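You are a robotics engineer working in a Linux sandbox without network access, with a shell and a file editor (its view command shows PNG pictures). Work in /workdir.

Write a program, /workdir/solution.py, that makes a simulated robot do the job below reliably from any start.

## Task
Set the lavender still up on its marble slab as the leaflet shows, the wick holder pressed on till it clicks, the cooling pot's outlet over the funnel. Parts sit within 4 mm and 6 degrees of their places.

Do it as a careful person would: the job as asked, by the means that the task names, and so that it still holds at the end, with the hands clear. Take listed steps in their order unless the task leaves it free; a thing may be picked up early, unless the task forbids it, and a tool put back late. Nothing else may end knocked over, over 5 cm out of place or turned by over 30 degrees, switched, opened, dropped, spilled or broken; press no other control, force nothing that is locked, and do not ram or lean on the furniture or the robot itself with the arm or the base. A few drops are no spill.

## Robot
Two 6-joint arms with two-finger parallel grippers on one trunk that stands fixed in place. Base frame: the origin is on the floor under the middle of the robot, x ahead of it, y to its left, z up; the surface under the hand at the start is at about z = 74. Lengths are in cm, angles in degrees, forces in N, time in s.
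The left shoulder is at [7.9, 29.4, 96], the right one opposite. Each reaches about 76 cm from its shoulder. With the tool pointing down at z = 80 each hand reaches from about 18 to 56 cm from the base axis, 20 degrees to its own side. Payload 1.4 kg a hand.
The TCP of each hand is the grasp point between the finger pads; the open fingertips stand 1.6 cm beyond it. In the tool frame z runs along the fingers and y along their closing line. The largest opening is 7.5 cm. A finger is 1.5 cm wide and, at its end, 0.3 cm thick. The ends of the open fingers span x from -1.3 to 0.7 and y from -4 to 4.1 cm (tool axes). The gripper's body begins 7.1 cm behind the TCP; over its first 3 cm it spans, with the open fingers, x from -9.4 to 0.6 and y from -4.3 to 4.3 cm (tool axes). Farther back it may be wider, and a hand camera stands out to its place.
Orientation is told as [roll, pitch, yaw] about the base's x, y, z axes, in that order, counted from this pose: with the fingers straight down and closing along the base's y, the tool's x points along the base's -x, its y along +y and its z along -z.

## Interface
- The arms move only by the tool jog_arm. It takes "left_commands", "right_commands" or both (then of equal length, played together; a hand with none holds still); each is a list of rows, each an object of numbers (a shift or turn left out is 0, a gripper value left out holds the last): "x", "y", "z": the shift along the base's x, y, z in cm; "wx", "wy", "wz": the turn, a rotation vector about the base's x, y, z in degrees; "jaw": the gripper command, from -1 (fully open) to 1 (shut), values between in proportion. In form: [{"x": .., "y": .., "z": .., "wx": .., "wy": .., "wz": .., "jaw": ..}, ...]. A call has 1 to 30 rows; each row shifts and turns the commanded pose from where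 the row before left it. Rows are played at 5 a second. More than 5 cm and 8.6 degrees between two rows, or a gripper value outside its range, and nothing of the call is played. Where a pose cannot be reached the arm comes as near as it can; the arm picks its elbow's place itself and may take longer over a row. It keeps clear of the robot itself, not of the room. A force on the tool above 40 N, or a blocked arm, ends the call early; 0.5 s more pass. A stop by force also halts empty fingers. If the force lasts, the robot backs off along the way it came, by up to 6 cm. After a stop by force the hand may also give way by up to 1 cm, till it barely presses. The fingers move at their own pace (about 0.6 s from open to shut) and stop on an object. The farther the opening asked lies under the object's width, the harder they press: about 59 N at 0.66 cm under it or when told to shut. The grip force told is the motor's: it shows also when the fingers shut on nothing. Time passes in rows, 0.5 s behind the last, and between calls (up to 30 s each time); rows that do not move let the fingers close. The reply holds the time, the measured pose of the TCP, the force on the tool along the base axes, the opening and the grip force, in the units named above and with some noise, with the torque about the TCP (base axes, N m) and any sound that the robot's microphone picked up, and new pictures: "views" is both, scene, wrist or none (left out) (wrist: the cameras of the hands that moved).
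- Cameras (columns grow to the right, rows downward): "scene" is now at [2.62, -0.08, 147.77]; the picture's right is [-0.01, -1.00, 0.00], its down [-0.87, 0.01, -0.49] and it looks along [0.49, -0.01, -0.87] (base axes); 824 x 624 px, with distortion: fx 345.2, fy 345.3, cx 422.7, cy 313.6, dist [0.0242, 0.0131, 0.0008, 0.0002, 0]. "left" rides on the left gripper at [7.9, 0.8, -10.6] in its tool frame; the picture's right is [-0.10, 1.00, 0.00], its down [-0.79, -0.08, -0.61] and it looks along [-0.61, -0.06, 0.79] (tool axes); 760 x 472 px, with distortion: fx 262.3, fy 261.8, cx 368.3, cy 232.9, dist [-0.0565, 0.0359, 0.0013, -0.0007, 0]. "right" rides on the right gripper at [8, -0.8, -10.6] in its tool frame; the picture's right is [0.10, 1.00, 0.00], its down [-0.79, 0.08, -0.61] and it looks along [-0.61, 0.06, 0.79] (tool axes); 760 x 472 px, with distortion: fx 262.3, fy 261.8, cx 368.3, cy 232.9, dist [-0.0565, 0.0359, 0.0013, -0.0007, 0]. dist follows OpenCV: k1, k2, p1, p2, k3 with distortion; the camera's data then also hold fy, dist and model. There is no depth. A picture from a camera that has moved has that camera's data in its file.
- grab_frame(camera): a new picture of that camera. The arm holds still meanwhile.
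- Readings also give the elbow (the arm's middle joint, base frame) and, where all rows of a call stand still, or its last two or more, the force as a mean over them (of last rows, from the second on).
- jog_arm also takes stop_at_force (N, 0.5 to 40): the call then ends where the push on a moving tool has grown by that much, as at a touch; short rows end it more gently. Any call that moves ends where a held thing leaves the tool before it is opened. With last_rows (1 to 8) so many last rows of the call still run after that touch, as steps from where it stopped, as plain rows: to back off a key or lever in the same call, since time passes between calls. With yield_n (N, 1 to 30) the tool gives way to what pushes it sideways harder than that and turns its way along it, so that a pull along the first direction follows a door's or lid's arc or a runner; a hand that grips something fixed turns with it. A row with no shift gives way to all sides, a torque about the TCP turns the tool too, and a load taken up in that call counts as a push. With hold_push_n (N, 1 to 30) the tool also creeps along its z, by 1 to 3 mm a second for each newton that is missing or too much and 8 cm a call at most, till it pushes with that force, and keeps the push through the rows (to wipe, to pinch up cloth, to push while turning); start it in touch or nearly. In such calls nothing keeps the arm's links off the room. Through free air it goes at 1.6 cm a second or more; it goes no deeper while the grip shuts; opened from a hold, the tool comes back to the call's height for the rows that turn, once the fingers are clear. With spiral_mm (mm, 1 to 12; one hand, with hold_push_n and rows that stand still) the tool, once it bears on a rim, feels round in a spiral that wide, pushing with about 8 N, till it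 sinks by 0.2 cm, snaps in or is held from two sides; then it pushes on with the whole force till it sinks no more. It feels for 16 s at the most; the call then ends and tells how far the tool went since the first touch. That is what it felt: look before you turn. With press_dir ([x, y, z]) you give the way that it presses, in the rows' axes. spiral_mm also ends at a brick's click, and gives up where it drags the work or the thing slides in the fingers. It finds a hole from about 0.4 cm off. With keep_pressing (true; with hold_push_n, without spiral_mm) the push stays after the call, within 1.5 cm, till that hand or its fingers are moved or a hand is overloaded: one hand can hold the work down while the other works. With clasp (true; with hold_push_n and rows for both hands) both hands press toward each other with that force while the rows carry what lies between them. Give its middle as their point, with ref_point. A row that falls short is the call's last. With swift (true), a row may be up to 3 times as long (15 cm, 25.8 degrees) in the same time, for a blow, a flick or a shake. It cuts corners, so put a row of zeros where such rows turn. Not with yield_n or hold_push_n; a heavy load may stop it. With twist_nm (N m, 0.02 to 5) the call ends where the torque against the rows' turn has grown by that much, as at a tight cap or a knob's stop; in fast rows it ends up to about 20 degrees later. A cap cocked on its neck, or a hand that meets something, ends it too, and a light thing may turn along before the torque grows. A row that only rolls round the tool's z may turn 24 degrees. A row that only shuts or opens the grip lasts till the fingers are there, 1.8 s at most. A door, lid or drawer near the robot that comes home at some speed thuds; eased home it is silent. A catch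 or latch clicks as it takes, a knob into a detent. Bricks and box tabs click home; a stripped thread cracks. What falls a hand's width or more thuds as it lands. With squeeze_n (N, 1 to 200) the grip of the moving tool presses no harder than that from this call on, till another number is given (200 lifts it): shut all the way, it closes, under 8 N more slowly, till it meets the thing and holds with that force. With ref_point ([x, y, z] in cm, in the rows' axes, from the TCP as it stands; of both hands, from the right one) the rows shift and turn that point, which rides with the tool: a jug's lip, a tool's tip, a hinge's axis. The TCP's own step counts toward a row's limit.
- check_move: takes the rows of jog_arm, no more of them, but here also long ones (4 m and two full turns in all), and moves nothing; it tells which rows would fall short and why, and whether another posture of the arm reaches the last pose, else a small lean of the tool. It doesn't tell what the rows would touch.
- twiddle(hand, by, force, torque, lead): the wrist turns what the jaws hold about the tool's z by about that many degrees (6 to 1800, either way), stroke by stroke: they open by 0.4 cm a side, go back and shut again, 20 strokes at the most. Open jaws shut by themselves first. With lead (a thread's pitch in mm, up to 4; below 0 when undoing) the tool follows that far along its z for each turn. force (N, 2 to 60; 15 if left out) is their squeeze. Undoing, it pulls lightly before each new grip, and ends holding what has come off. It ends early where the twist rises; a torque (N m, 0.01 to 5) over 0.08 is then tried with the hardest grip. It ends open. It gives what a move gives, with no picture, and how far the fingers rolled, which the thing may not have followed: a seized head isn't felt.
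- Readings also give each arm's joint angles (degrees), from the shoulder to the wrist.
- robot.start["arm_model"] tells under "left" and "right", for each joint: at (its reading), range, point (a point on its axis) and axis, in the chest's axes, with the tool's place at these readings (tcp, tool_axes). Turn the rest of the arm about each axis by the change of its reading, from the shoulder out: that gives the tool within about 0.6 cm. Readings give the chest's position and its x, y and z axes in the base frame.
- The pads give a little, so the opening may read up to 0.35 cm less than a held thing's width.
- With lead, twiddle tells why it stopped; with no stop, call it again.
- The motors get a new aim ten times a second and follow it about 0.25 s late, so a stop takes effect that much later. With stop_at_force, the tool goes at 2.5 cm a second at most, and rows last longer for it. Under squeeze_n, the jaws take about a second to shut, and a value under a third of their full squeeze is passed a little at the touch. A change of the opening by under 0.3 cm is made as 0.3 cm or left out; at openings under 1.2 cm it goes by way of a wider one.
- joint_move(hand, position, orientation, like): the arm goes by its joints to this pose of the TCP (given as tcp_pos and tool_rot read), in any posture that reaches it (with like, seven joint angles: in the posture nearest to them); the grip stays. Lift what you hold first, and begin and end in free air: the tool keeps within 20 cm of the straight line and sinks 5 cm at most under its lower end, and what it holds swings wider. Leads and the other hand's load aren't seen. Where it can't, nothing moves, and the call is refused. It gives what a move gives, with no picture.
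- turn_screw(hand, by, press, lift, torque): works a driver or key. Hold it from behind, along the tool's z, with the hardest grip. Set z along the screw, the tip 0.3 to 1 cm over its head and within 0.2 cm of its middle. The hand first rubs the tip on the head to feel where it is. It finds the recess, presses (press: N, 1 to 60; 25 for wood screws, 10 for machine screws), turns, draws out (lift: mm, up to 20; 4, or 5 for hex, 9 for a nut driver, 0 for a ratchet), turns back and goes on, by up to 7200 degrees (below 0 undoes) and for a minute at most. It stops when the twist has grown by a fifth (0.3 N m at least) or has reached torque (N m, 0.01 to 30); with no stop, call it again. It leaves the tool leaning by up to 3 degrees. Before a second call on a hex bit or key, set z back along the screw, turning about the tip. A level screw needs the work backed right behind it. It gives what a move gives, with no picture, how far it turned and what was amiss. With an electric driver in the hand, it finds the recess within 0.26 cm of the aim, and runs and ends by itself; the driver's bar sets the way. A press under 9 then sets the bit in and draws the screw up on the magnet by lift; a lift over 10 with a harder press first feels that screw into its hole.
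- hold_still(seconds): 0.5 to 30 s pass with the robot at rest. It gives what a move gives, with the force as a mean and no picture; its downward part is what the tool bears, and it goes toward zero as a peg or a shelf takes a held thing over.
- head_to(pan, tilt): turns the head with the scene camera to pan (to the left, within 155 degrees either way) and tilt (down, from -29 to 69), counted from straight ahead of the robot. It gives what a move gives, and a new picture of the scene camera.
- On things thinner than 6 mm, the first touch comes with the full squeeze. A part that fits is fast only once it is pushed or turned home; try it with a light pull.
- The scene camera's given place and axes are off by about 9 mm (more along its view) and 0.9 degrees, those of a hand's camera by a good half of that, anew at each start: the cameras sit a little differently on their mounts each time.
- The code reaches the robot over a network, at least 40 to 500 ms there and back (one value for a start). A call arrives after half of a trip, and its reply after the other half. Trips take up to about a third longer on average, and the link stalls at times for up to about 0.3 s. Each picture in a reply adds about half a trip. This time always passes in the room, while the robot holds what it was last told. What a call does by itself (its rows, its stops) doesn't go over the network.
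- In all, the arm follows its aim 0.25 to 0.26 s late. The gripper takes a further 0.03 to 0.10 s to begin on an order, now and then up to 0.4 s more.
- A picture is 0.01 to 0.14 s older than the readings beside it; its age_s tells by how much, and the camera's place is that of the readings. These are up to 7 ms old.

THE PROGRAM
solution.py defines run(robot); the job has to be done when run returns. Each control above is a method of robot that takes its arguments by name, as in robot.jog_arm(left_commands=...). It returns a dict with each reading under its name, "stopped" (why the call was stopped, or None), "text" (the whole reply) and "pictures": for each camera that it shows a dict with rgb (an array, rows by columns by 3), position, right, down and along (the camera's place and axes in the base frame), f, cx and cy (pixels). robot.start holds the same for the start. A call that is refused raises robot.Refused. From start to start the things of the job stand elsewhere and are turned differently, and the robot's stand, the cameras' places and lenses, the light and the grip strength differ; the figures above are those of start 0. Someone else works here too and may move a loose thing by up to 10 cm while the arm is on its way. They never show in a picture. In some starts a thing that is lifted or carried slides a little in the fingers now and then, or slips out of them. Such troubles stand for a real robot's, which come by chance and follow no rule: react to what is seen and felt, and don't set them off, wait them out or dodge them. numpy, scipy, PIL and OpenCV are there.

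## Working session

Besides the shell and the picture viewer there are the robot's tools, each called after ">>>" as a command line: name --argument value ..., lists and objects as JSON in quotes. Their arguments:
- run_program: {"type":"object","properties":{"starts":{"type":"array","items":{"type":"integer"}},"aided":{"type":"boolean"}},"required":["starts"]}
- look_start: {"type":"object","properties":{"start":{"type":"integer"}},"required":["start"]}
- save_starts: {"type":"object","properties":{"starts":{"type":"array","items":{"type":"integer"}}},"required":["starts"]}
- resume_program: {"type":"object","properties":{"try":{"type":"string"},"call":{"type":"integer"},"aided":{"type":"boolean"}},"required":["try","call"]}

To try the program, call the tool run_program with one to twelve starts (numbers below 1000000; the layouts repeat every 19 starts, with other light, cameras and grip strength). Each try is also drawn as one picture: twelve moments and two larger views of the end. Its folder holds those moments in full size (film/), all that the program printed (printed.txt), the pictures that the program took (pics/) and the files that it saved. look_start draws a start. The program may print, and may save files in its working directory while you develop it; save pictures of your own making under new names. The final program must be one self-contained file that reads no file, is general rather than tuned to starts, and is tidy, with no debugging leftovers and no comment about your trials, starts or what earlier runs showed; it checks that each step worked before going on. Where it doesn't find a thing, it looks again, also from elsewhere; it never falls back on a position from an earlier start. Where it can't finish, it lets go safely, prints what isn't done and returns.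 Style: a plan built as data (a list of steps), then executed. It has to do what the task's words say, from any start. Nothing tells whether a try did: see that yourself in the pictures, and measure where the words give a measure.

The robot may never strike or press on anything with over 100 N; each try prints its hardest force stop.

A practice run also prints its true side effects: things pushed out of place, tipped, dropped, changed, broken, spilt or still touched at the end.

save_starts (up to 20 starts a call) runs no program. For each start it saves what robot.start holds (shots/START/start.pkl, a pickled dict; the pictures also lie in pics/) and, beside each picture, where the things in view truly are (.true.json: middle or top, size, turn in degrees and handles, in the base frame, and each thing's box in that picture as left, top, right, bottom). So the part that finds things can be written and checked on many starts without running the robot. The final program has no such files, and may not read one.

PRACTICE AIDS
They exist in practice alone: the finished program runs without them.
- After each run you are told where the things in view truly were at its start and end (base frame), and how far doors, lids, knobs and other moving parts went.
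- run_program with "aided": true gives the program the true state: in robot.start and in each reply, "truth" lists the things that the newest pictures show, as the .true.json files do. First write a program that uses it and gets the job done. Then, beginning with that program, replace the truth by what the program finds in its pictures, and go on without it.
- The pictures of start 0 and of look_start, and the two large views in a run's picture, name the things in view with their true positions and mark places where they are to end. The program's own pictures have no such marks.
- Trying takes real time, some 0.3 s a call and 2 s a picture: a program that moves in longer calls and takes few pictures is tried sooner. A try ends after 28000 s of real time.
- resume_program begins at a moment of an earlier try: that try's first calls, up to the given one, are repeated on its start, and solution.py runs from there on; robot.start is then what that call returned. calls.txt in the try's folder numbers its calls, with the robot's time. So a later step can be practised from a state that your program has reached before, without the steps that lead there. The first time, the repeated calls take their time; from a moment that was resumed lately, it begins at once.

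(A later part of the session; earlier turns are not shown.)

View /workdir/pics/b.png

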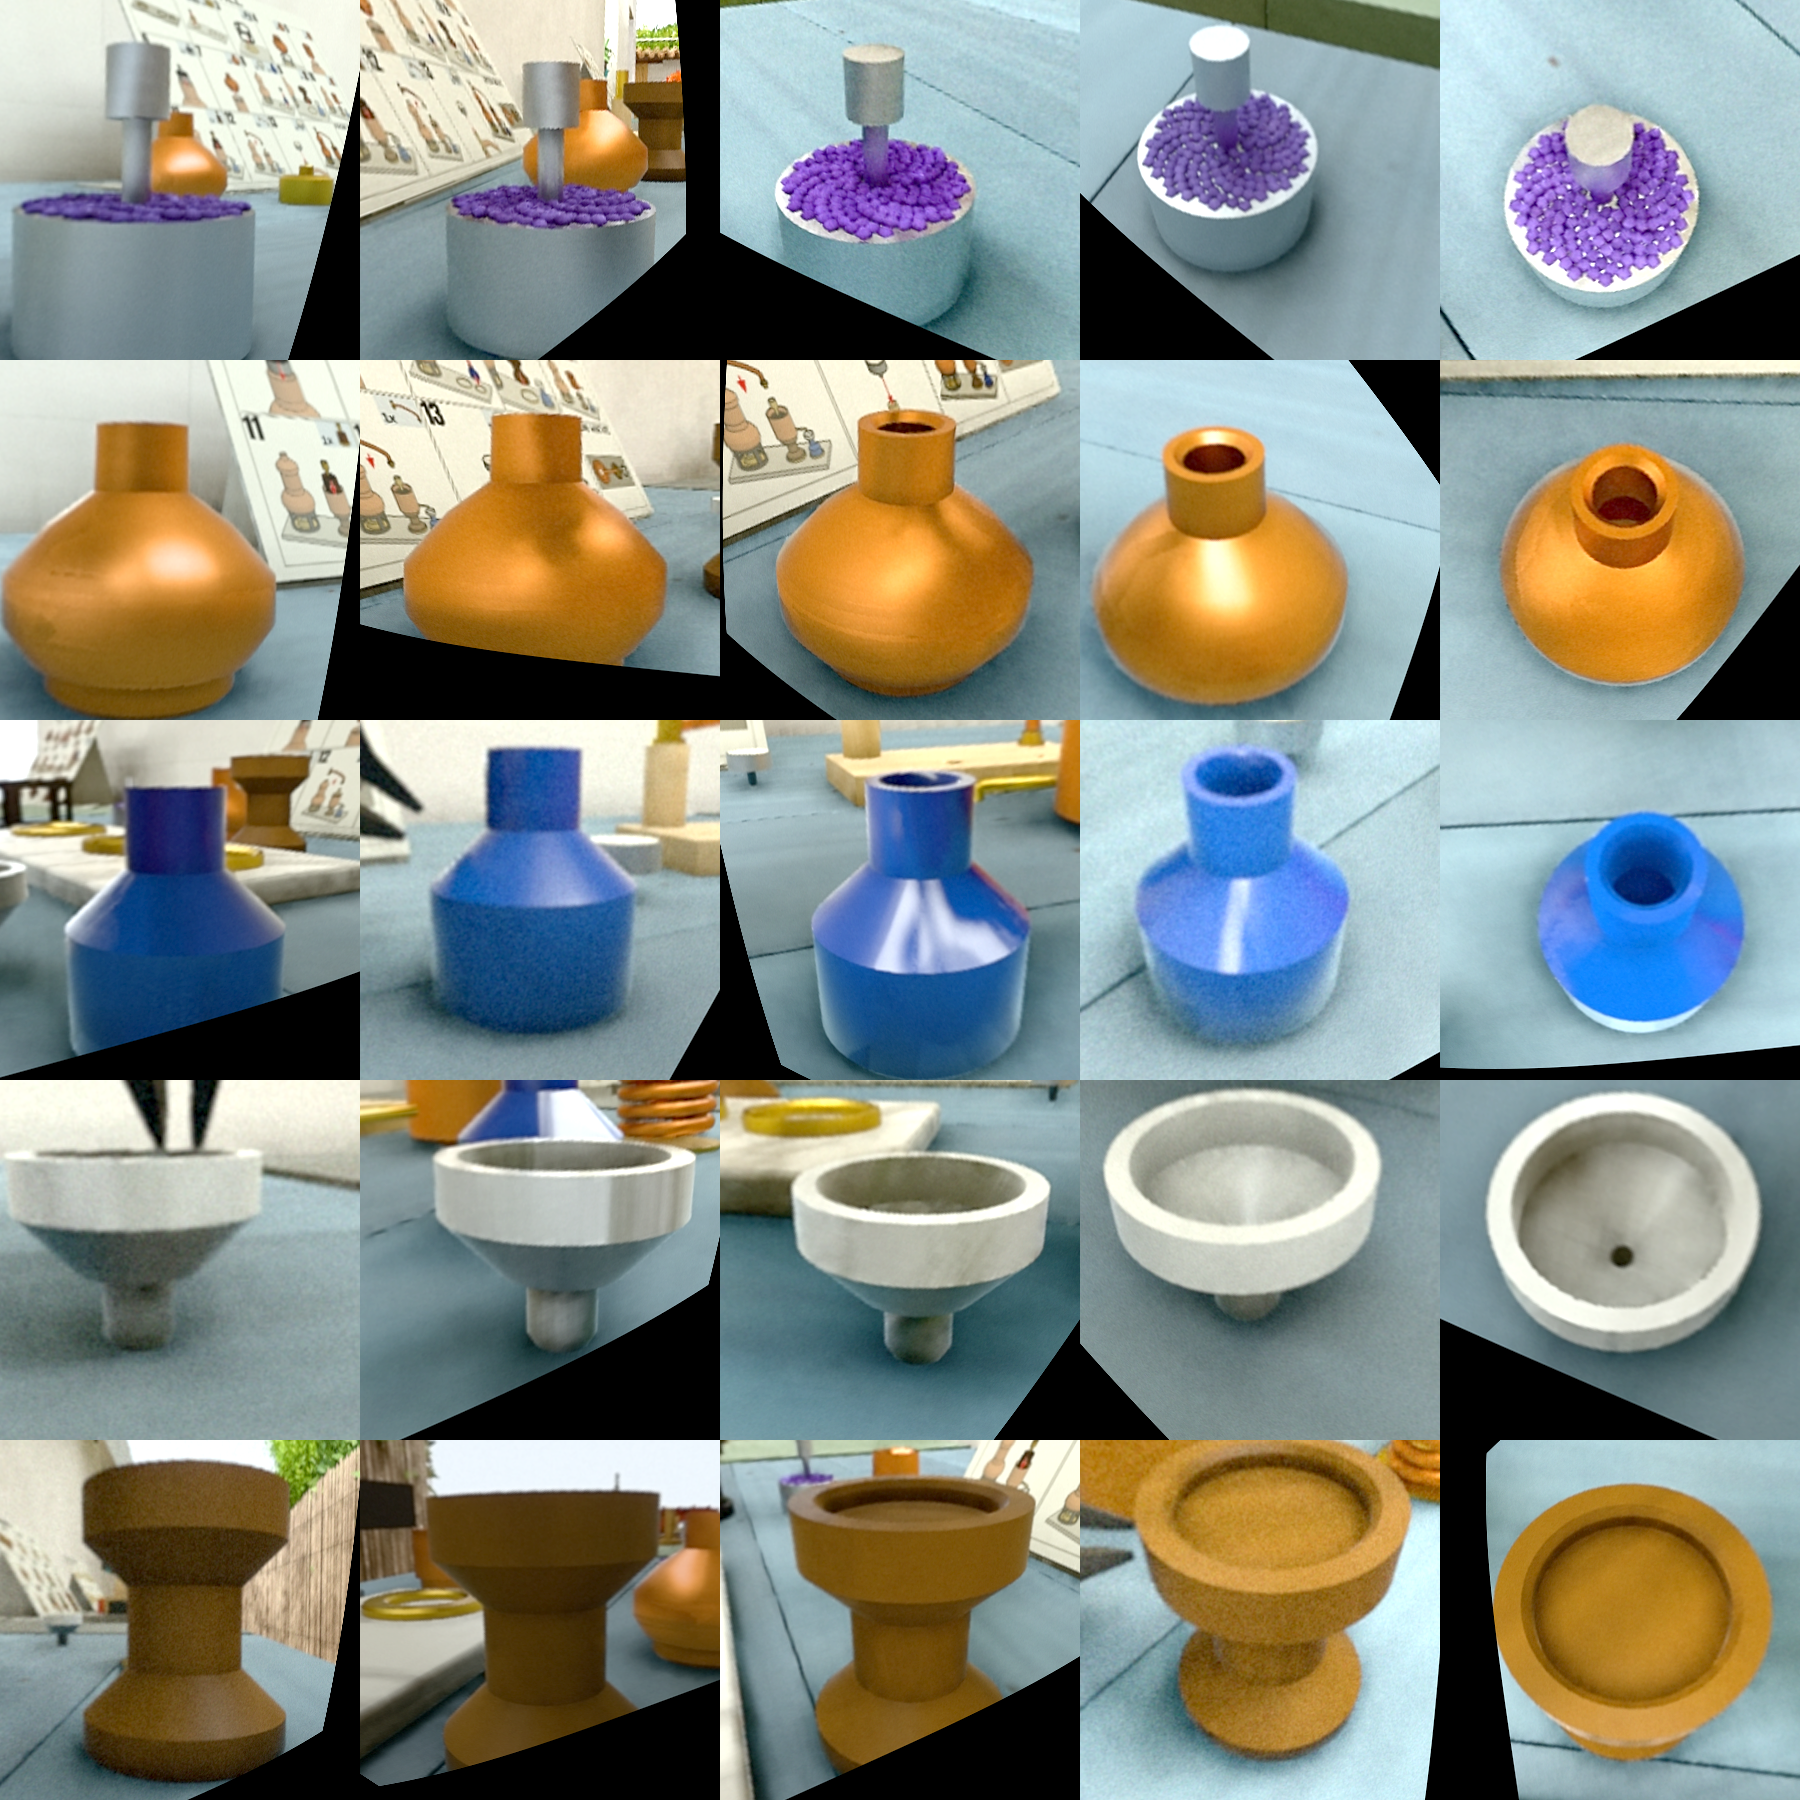

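View /workdir/pics/a.png

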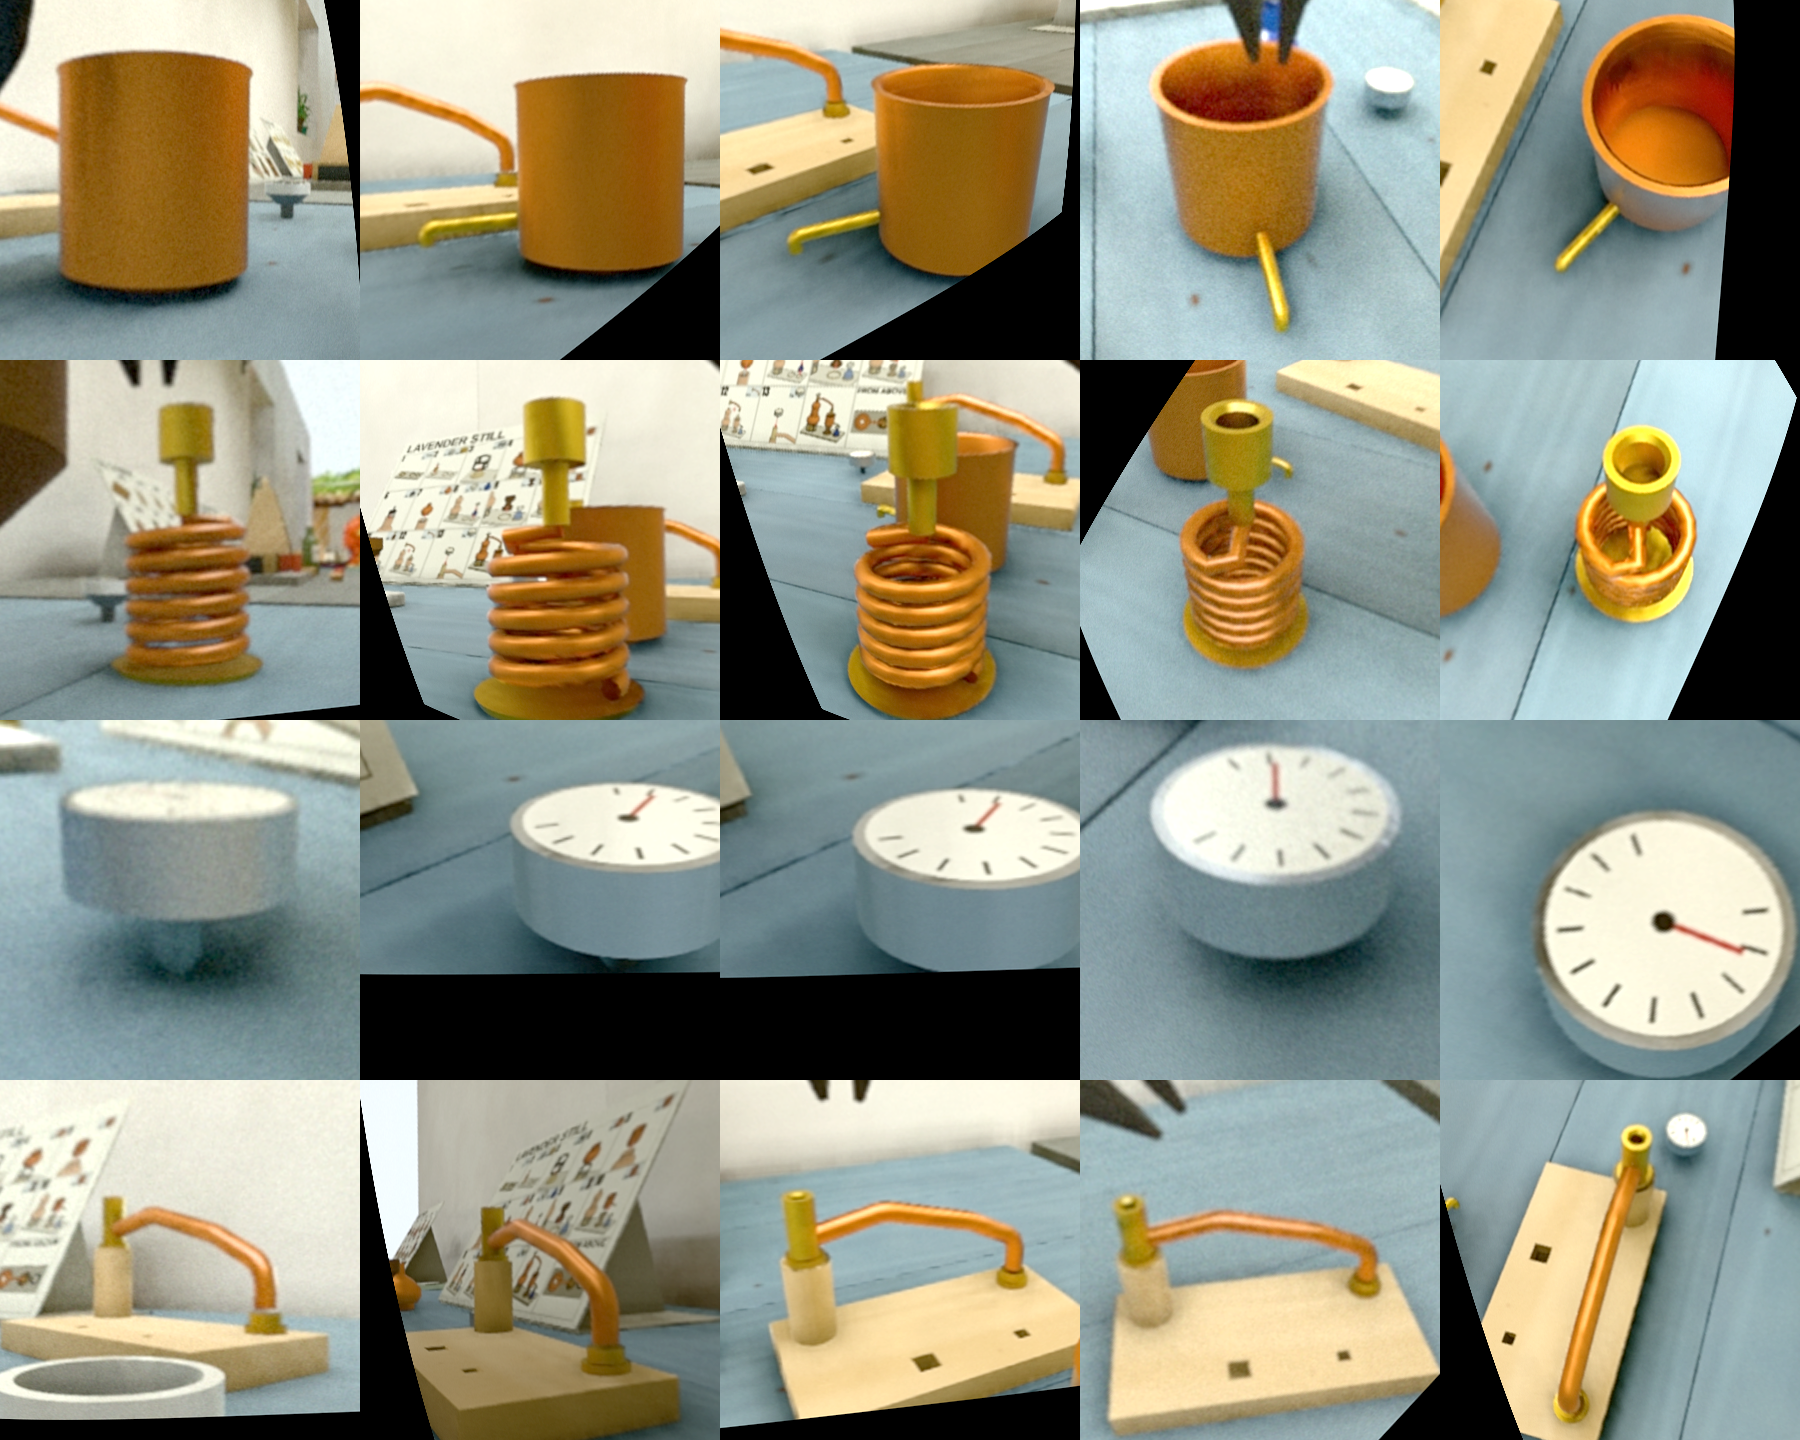

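```bash
cd /workdir; ls; ls dev dev/src runs; cat dev/build.sh; cat dev/src/10_geometry.py
```

```text
dev
pics
runs
shots
solution.py
start0
dev:
__pycache__
build.sh
bund.py
cal1.pkl
fing.py
kin0.py
lay.py
lib0.py
lib1.py
mask_0_left.npy
mask_0_right.npy
mask_10_left.npy
mask_10_right.npy
mask_3_left.npy
mask_3_right.npy
mk5.py
mk9.py
side.py
sideplan.pkl
sideplan.py
src
still.py
t.py
t2.py
t3.py
v1.py
v5.pkl
v9.pkl
vis0.py

dev/src:
10_geometry.py
20_arm.py
30_kit.py
60_control.py
70_plan.py

runs:
002_start1
003_start0
004_start4
005_start0
006_start0
006_start10
006_start3
007_start0
007_start10
007_start3
008_start19
008_start20
008_start21
008_start22
008_start23
008_start24
008_start25
008_start26
008_start27
008_start28
009_start0
009_start19
009_start20
009_start3
#!/bin/bash
cd /workdir/dev; cat src/*.py > still.py
"""Sets the lavender still up on its marble slab, step by step as the leaflet shows.

The head camera finds the parts by colour and outline. The hand cameras then fit the edges of
the parts' shapes; a Kalman filter turns these fits into the poses of the parts and into the
errors of the arms and cameras. Every part is gripped, carried along a checked route, lined up
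with its seat by sight, set down and looked at again before the next one is begun.

Lengths are in cm. Poses are 4 x 4 matrices, joint angles are in degrees.
"""
from dataclasses import dataclass, field
from itertools import product

import cv2
import numpy as np
from scipy.ndimage import map_coordinates
from scipy.sparse.csgraph import dijkstra
from scipy.spatial.transform import Rotation

TABLE = 74.0
UP = np.array([0.0, 0.0, 1.0])


class Trouble(Exception):
    """An action did not work; the step may be tried again."""


# ------------------------------------------------------------------------------ rigid motions

def norm(v):
    return np.sqrt(np.sum(np.square(v), axis=-1))


def unit(v):
    return v / (norm(v)[..., None] + 1e-12)


def skew(v):
    return np.array([[0, -v[2], v[1]], [v[2], 0, -v[0]], [-v[1], v[0], 0]], float)


def rotation(vector):
    return cv2.Rodrigues(np.asarray(vector, float))[0]


def rotation_vector(matrix):
    return Rotation.from_matrix(matrix).as_rotvec()


def pose(at=(0, 0, 0), axes=np.eye(3)):
    at = np.asarray(at, float)
    result = np.zeros(np.broadcast_shapes(at.shape[:-1], axes.shape[:-2]) + (4, 4))
    result[..., :3, :3], result[..., :3, 3], result[..., 3, 3] = axes, at, 1
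    return result


def about(axis, degrees):
    """Rotation matrices about one axis, for one angle or many."""
    angle, k = np.radians(degrees)[..., None, None], skew(axis)
    return np.eye(3) + np.sin(angle) * k + (1 - np.cos(angle)) * (k @ k)


def standing(at, yaw=0.0):
    return pose(at, about(UP, yaw))


def raised(frames, height):
    result = frames + np.zeros(np.shape(height) + (4, 4))
    result[..., 2, 3] += height
    return result


def apply(frame, points):
    return points @ np.swapaxes(frame[..., :3, :3], -1, -2) + frame[..., None, :3, 3]


def local(frame, points):
    return (points - frame[:3, 3]) @ frame[:3, :3]


def nudged(frame, motion):
    """The frame shifted by motion[:3] and turned by motion[3:] about its own origin."""
    return pose(frame[:3, 3] + motion[:3], rotation(motion[3:]) @ frame[:3, :3])


def motion_between(start, end):
    return np.r_[end[:3, 3] - start[:3, 3], rotation_vector(end[:3, :3] @ start[:3, :3].T)]


def carried(lever):
    """Maps the small motion of a point of a rigid body to that of a point a lever further."""
    result = np.eye(6)
    result[:3, 3:] = -skew(lever)
    return result


def heading(vector):
    return np.degrees(np.arctan2(vector[..., 1], vector[..., 0]))


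def lean(frame):
    return np.degrees(np.arccos(np.clip(frame[..., 2, 2], -1, 1)))


def wrapped(angle, period=360.0):
    return (angle + period / 2) % period - period / 2


# ------------------------------------------------------------------------------------- shapes

class Lathe:
    """A body of revolution. Its profile runs anticlockwise through (r, z) or (r, z, weight).

    The weight tells how well the circle at that corner shows in pictures; unless it is given,
    only sharp corners show.
    """
    CELL, BORDER = 0.1, 11.0

    def __init__(self, paint, profile, frame=np.eye(4)):
        self.paint, self.frame = paint, frame
        self.rz = np.array([corner[:2] for corner in profile], float)
        self.run = np.diff(self.rz, axis=0)
        self.normal = unit(self.run[:, ::-1] * [1, -1])
        around = np.vstack([self.normal[-1], self.normal, self.normal[0]])
        sharp = np.sum(around[:-1] * around[1:], axis=1) < 0.8
        self.weight = np.array([c[2] if len(c) > 2 else s for c, s in zip(profile, sharp)], float)
        self.floor = self.rz[:, 1].min() - self.BORDER
        self.field = None

    def edges(self, eye, gap):
        """Points, directions and weights of the creases and outlines that face the eye."""
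        reach, azimuth = np.hypot(eye[0], eye[1]), np.arctan2(eye[1], eye[0])
        level = np.sum(self.normal * (self.rz[:-1] - [0, eye[2]]), axis=1)
        rows = []
        for i, (r, z) in enumerate(self.rz[:-1]):
            if r > 0:
                count = max(12, int(2 * np.pi * r / gap))
                a = (np.arange(count) + 0.5) * 2 * np.pi / count
                before, after = (self.normal[j, 0] * reach * np.cos(a) > level[j] for j in (i - 1, i))
                outline = before ^ after
                keep = outline | (before & (self.weight[i] > 0))
                cos, sin = np.cos(a[keep] + azimuth), np.sin(a[keep] + azimuth)
                weight = np.where(outline[keep] & (self.weight[i] == 0), 1, self.weight[i])
                rows.append(np.c_[r * cos, r * sin, z + 0 * cos, -sin, cos, 0 * cos, weight])
            if abs(level[i]) < self.normal[i, 0] * reach:
                count = max(1, round(norm(self.run[i]) / gap))
                rs, zs = (self.rz[i] + (np.arange(count)[:, None] + 0.5) / count * self.run[i]).T
                dr, dz = unit(self.run[i])
                for a in azimuth + np.array([1, -1]) * np.arccos(level[i] / (self.normal[i, 0] * reach)):
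                    tail = np.tile([dr * np.cos(a), dr * np.sin(a), dz, 1], (count, 1))
                    rows.append(np.c_[rs * np.cos(a), rs * np.sin(a), zs, tail])
        return np.vstack(rows)

    def hides(self, points, eye):
        ray, length = unit(eye - points), norm(eye - points)[:, None]
        rise = np.where(abs(self.run[:, 1]) < 1e-4, 1e-4, self.run[:, 1])
        slope = self.run[:, 0] / rise
        r0, r1 = self.rz[:-1, 0] + slope * (points[:, 2:] - self.rz[:-1, 1]), slope * ray[:, 2:]
        a = np.sum(ray[:, :2] ** 2, axis=1)[:, None] - r1 * r1 + 1e-12
        b = np.sum(points[:, :2] * ray[:, :2], axis=1)[:, None] - r0 * r1
        square = b * b - a * (np.sum(points[:, :2] ** 2, axis=1)[:, None] - r0 * r0)
        hit = np.zeros(len(points), bool)
        for sign in (1, -1):
            t = (sign * np.sqrt(np.maximum(square, 0)) - b) / a
            share = (points[:, 2:] + t * ray[:, 2:] - self.rz[:-1, 1]) / rise
            hit |= ((square > 1e-7) & (t > 0.06) & (t < length) & (share >= 0) & (share <= 1)).any(1)
        return hit

    def distance(self, points):
        if self.field is None:
            corners = (self.rz - [0, self.floor]) / self.CELL
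            inside = np.zeros(np.ceil(corners.max(0) + self.BORDER / self.CELL).astype(int)[::-1], np.uint8)
            cv2.fillPoly(inside, [np.round(corners * 16).astype(np.int32)], 1, shift=4)
            self.field = self.CELL * (cv2.distanceTransform(1 - inside, cv2.DIST_L2, 0)
                                      - cv2.distanceTransform(inside, cv2.DIST_L2, 0))
        cells = np.array([points[:, 2] - self.floor, norm(points[:, :2])]) / self.CELL
        return map_coordinates(self.field, cells, order=1, mode="nearest")

    def skin(self, gap):
        """Points spread over the surface."""
        rows = []
        for corner, run in zip(self.rz, self.run):
            count = int(norm(run) / gap) + 1
            for r, z in corner + (np.arange(count)[:, None] + 0.5) / count * run:
                a = np.linspace(0, 2 * np.pi, int(2 * np.pi * r / gap) + 3, endpoint=False) + 7 * z
                rows.append(np.c_[r * np.cos(a), r * np.sin(a), z + 0 * a])
        return np.vstack(rows)


def rod(paint, start, end, radius):
    run = np.subtract(end, start, dtype=float)
    axis = np.cross(UP, run)
    frame = pose(start, rotation(unit(axis + [1e-9, 0, 0]) * np.arctan2(norm(axis), run[2])))
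    faint, length = 1e-3, norm(run)
    return Lathe(paint, [(0, 0), (radius, 0, faint), (radius, length, faint), (0, length)], frame)


class Block:
    """A box between two corners; its lower edges count less, as shadows blur them."""

    def __init__(self, paint, low, high, frame=np.eye(4)):
        self.paint, self.frame = paint, frame
        self.low, self.high = np.array(low, float), np.array(high, float)

    def edges(self, eye, gap):
        rows = []
        for axis, first, second in product(range(3), (self.low, self.high), (self.low, self.high)):
            start, direction = self.low.copy(), np.eye(3)[axis]
            start[axis - 1], start[axis - 2] = first[axis - 1], second[axis - 2]
            length = (self.high - self.low)[axis]
            count = int(length / gap / 2) + 1
            points = start + (np.arange(count)[:, None] + 0.5) / count * length * direction
            weight = 0.4 if start[2] == self.low[2] else 1
            rows.append(np.c_[points, np.tile(np.r_[direction, weight], (count, 1))])
        return np.vstack(rows)

    def hides(self, points, eye):
        ray = eye - points + 1e-9
        a, b = (self.low + 0.02 - points) / ray, (self.high - 0.02 - points) / ray
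        enter, leave = np.minimum(a, b).max(1), np.maximum(a, b).min(1)
        return (enter < leave) & (leave > 0) & (enter < 1)

    def distance(self, points):
        beyond = np.maximum(self.low - points, points - self.high)
        return norm(np.maximum(beyond, 0)) + np.minimum(beyond.max(1), 0)

    def skin(self, gap):
        ticks = [np.linspace(a, b, int((b - a) / gap) + 2) for a, b in zip(self.low, self.high)]
        points = np.array(list(product(*ticks)))
        return points[self.distance(points) > -1e-6]


class Part:
    """A rigid thing made of shapes, with the ways in which it may be gripped.

    Its origin lies under its upright axis. Turning it about that axis by `period` degrees
    changes nothing; 0 stands for a round part.
    """

    def __init__(self, shapes, grips=(), period=0, squeeze=25):
        self.shapes, self.grips, self.period, self.squeeze = shapes, grips, period, squeeze
        self.skin = np.vstack([apply(shape.frame, shape.skin(1.5)) for shape in shapes])
        self.height = self.skin[:, 2].max()
        self.middle = (self.skin.min(0) + self.skin.max(0)) / 2
        self.radius = norm(self.skin - self.middle).max()

    def edges(self, eye, gap):
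        rows = []
        for shape in self.shapes:
            found = shape.edges(local(shape.frame, eye), gap)
            rows.append(np.c_[apply(shape.frame, found[:, :3]), found[:, 3:6] @ shape.frame[:3, :3].T, found[:, 6]])
        rows = np.vstack(rows)
        rows = rows[rows[:, 6] > 0.01]
        return rows[~self.hides(rows[:, :3], eye)]

    def hides(self, points, eye):
        return np.any([s.hides(local(s.frame, points), local(s.frame, eye)) for s in self.shapes], axis=0)

    def distance(self, points):
        return np.min([s.distance(local(s.frame, points)) for s in self.shapes], axis=0)
```

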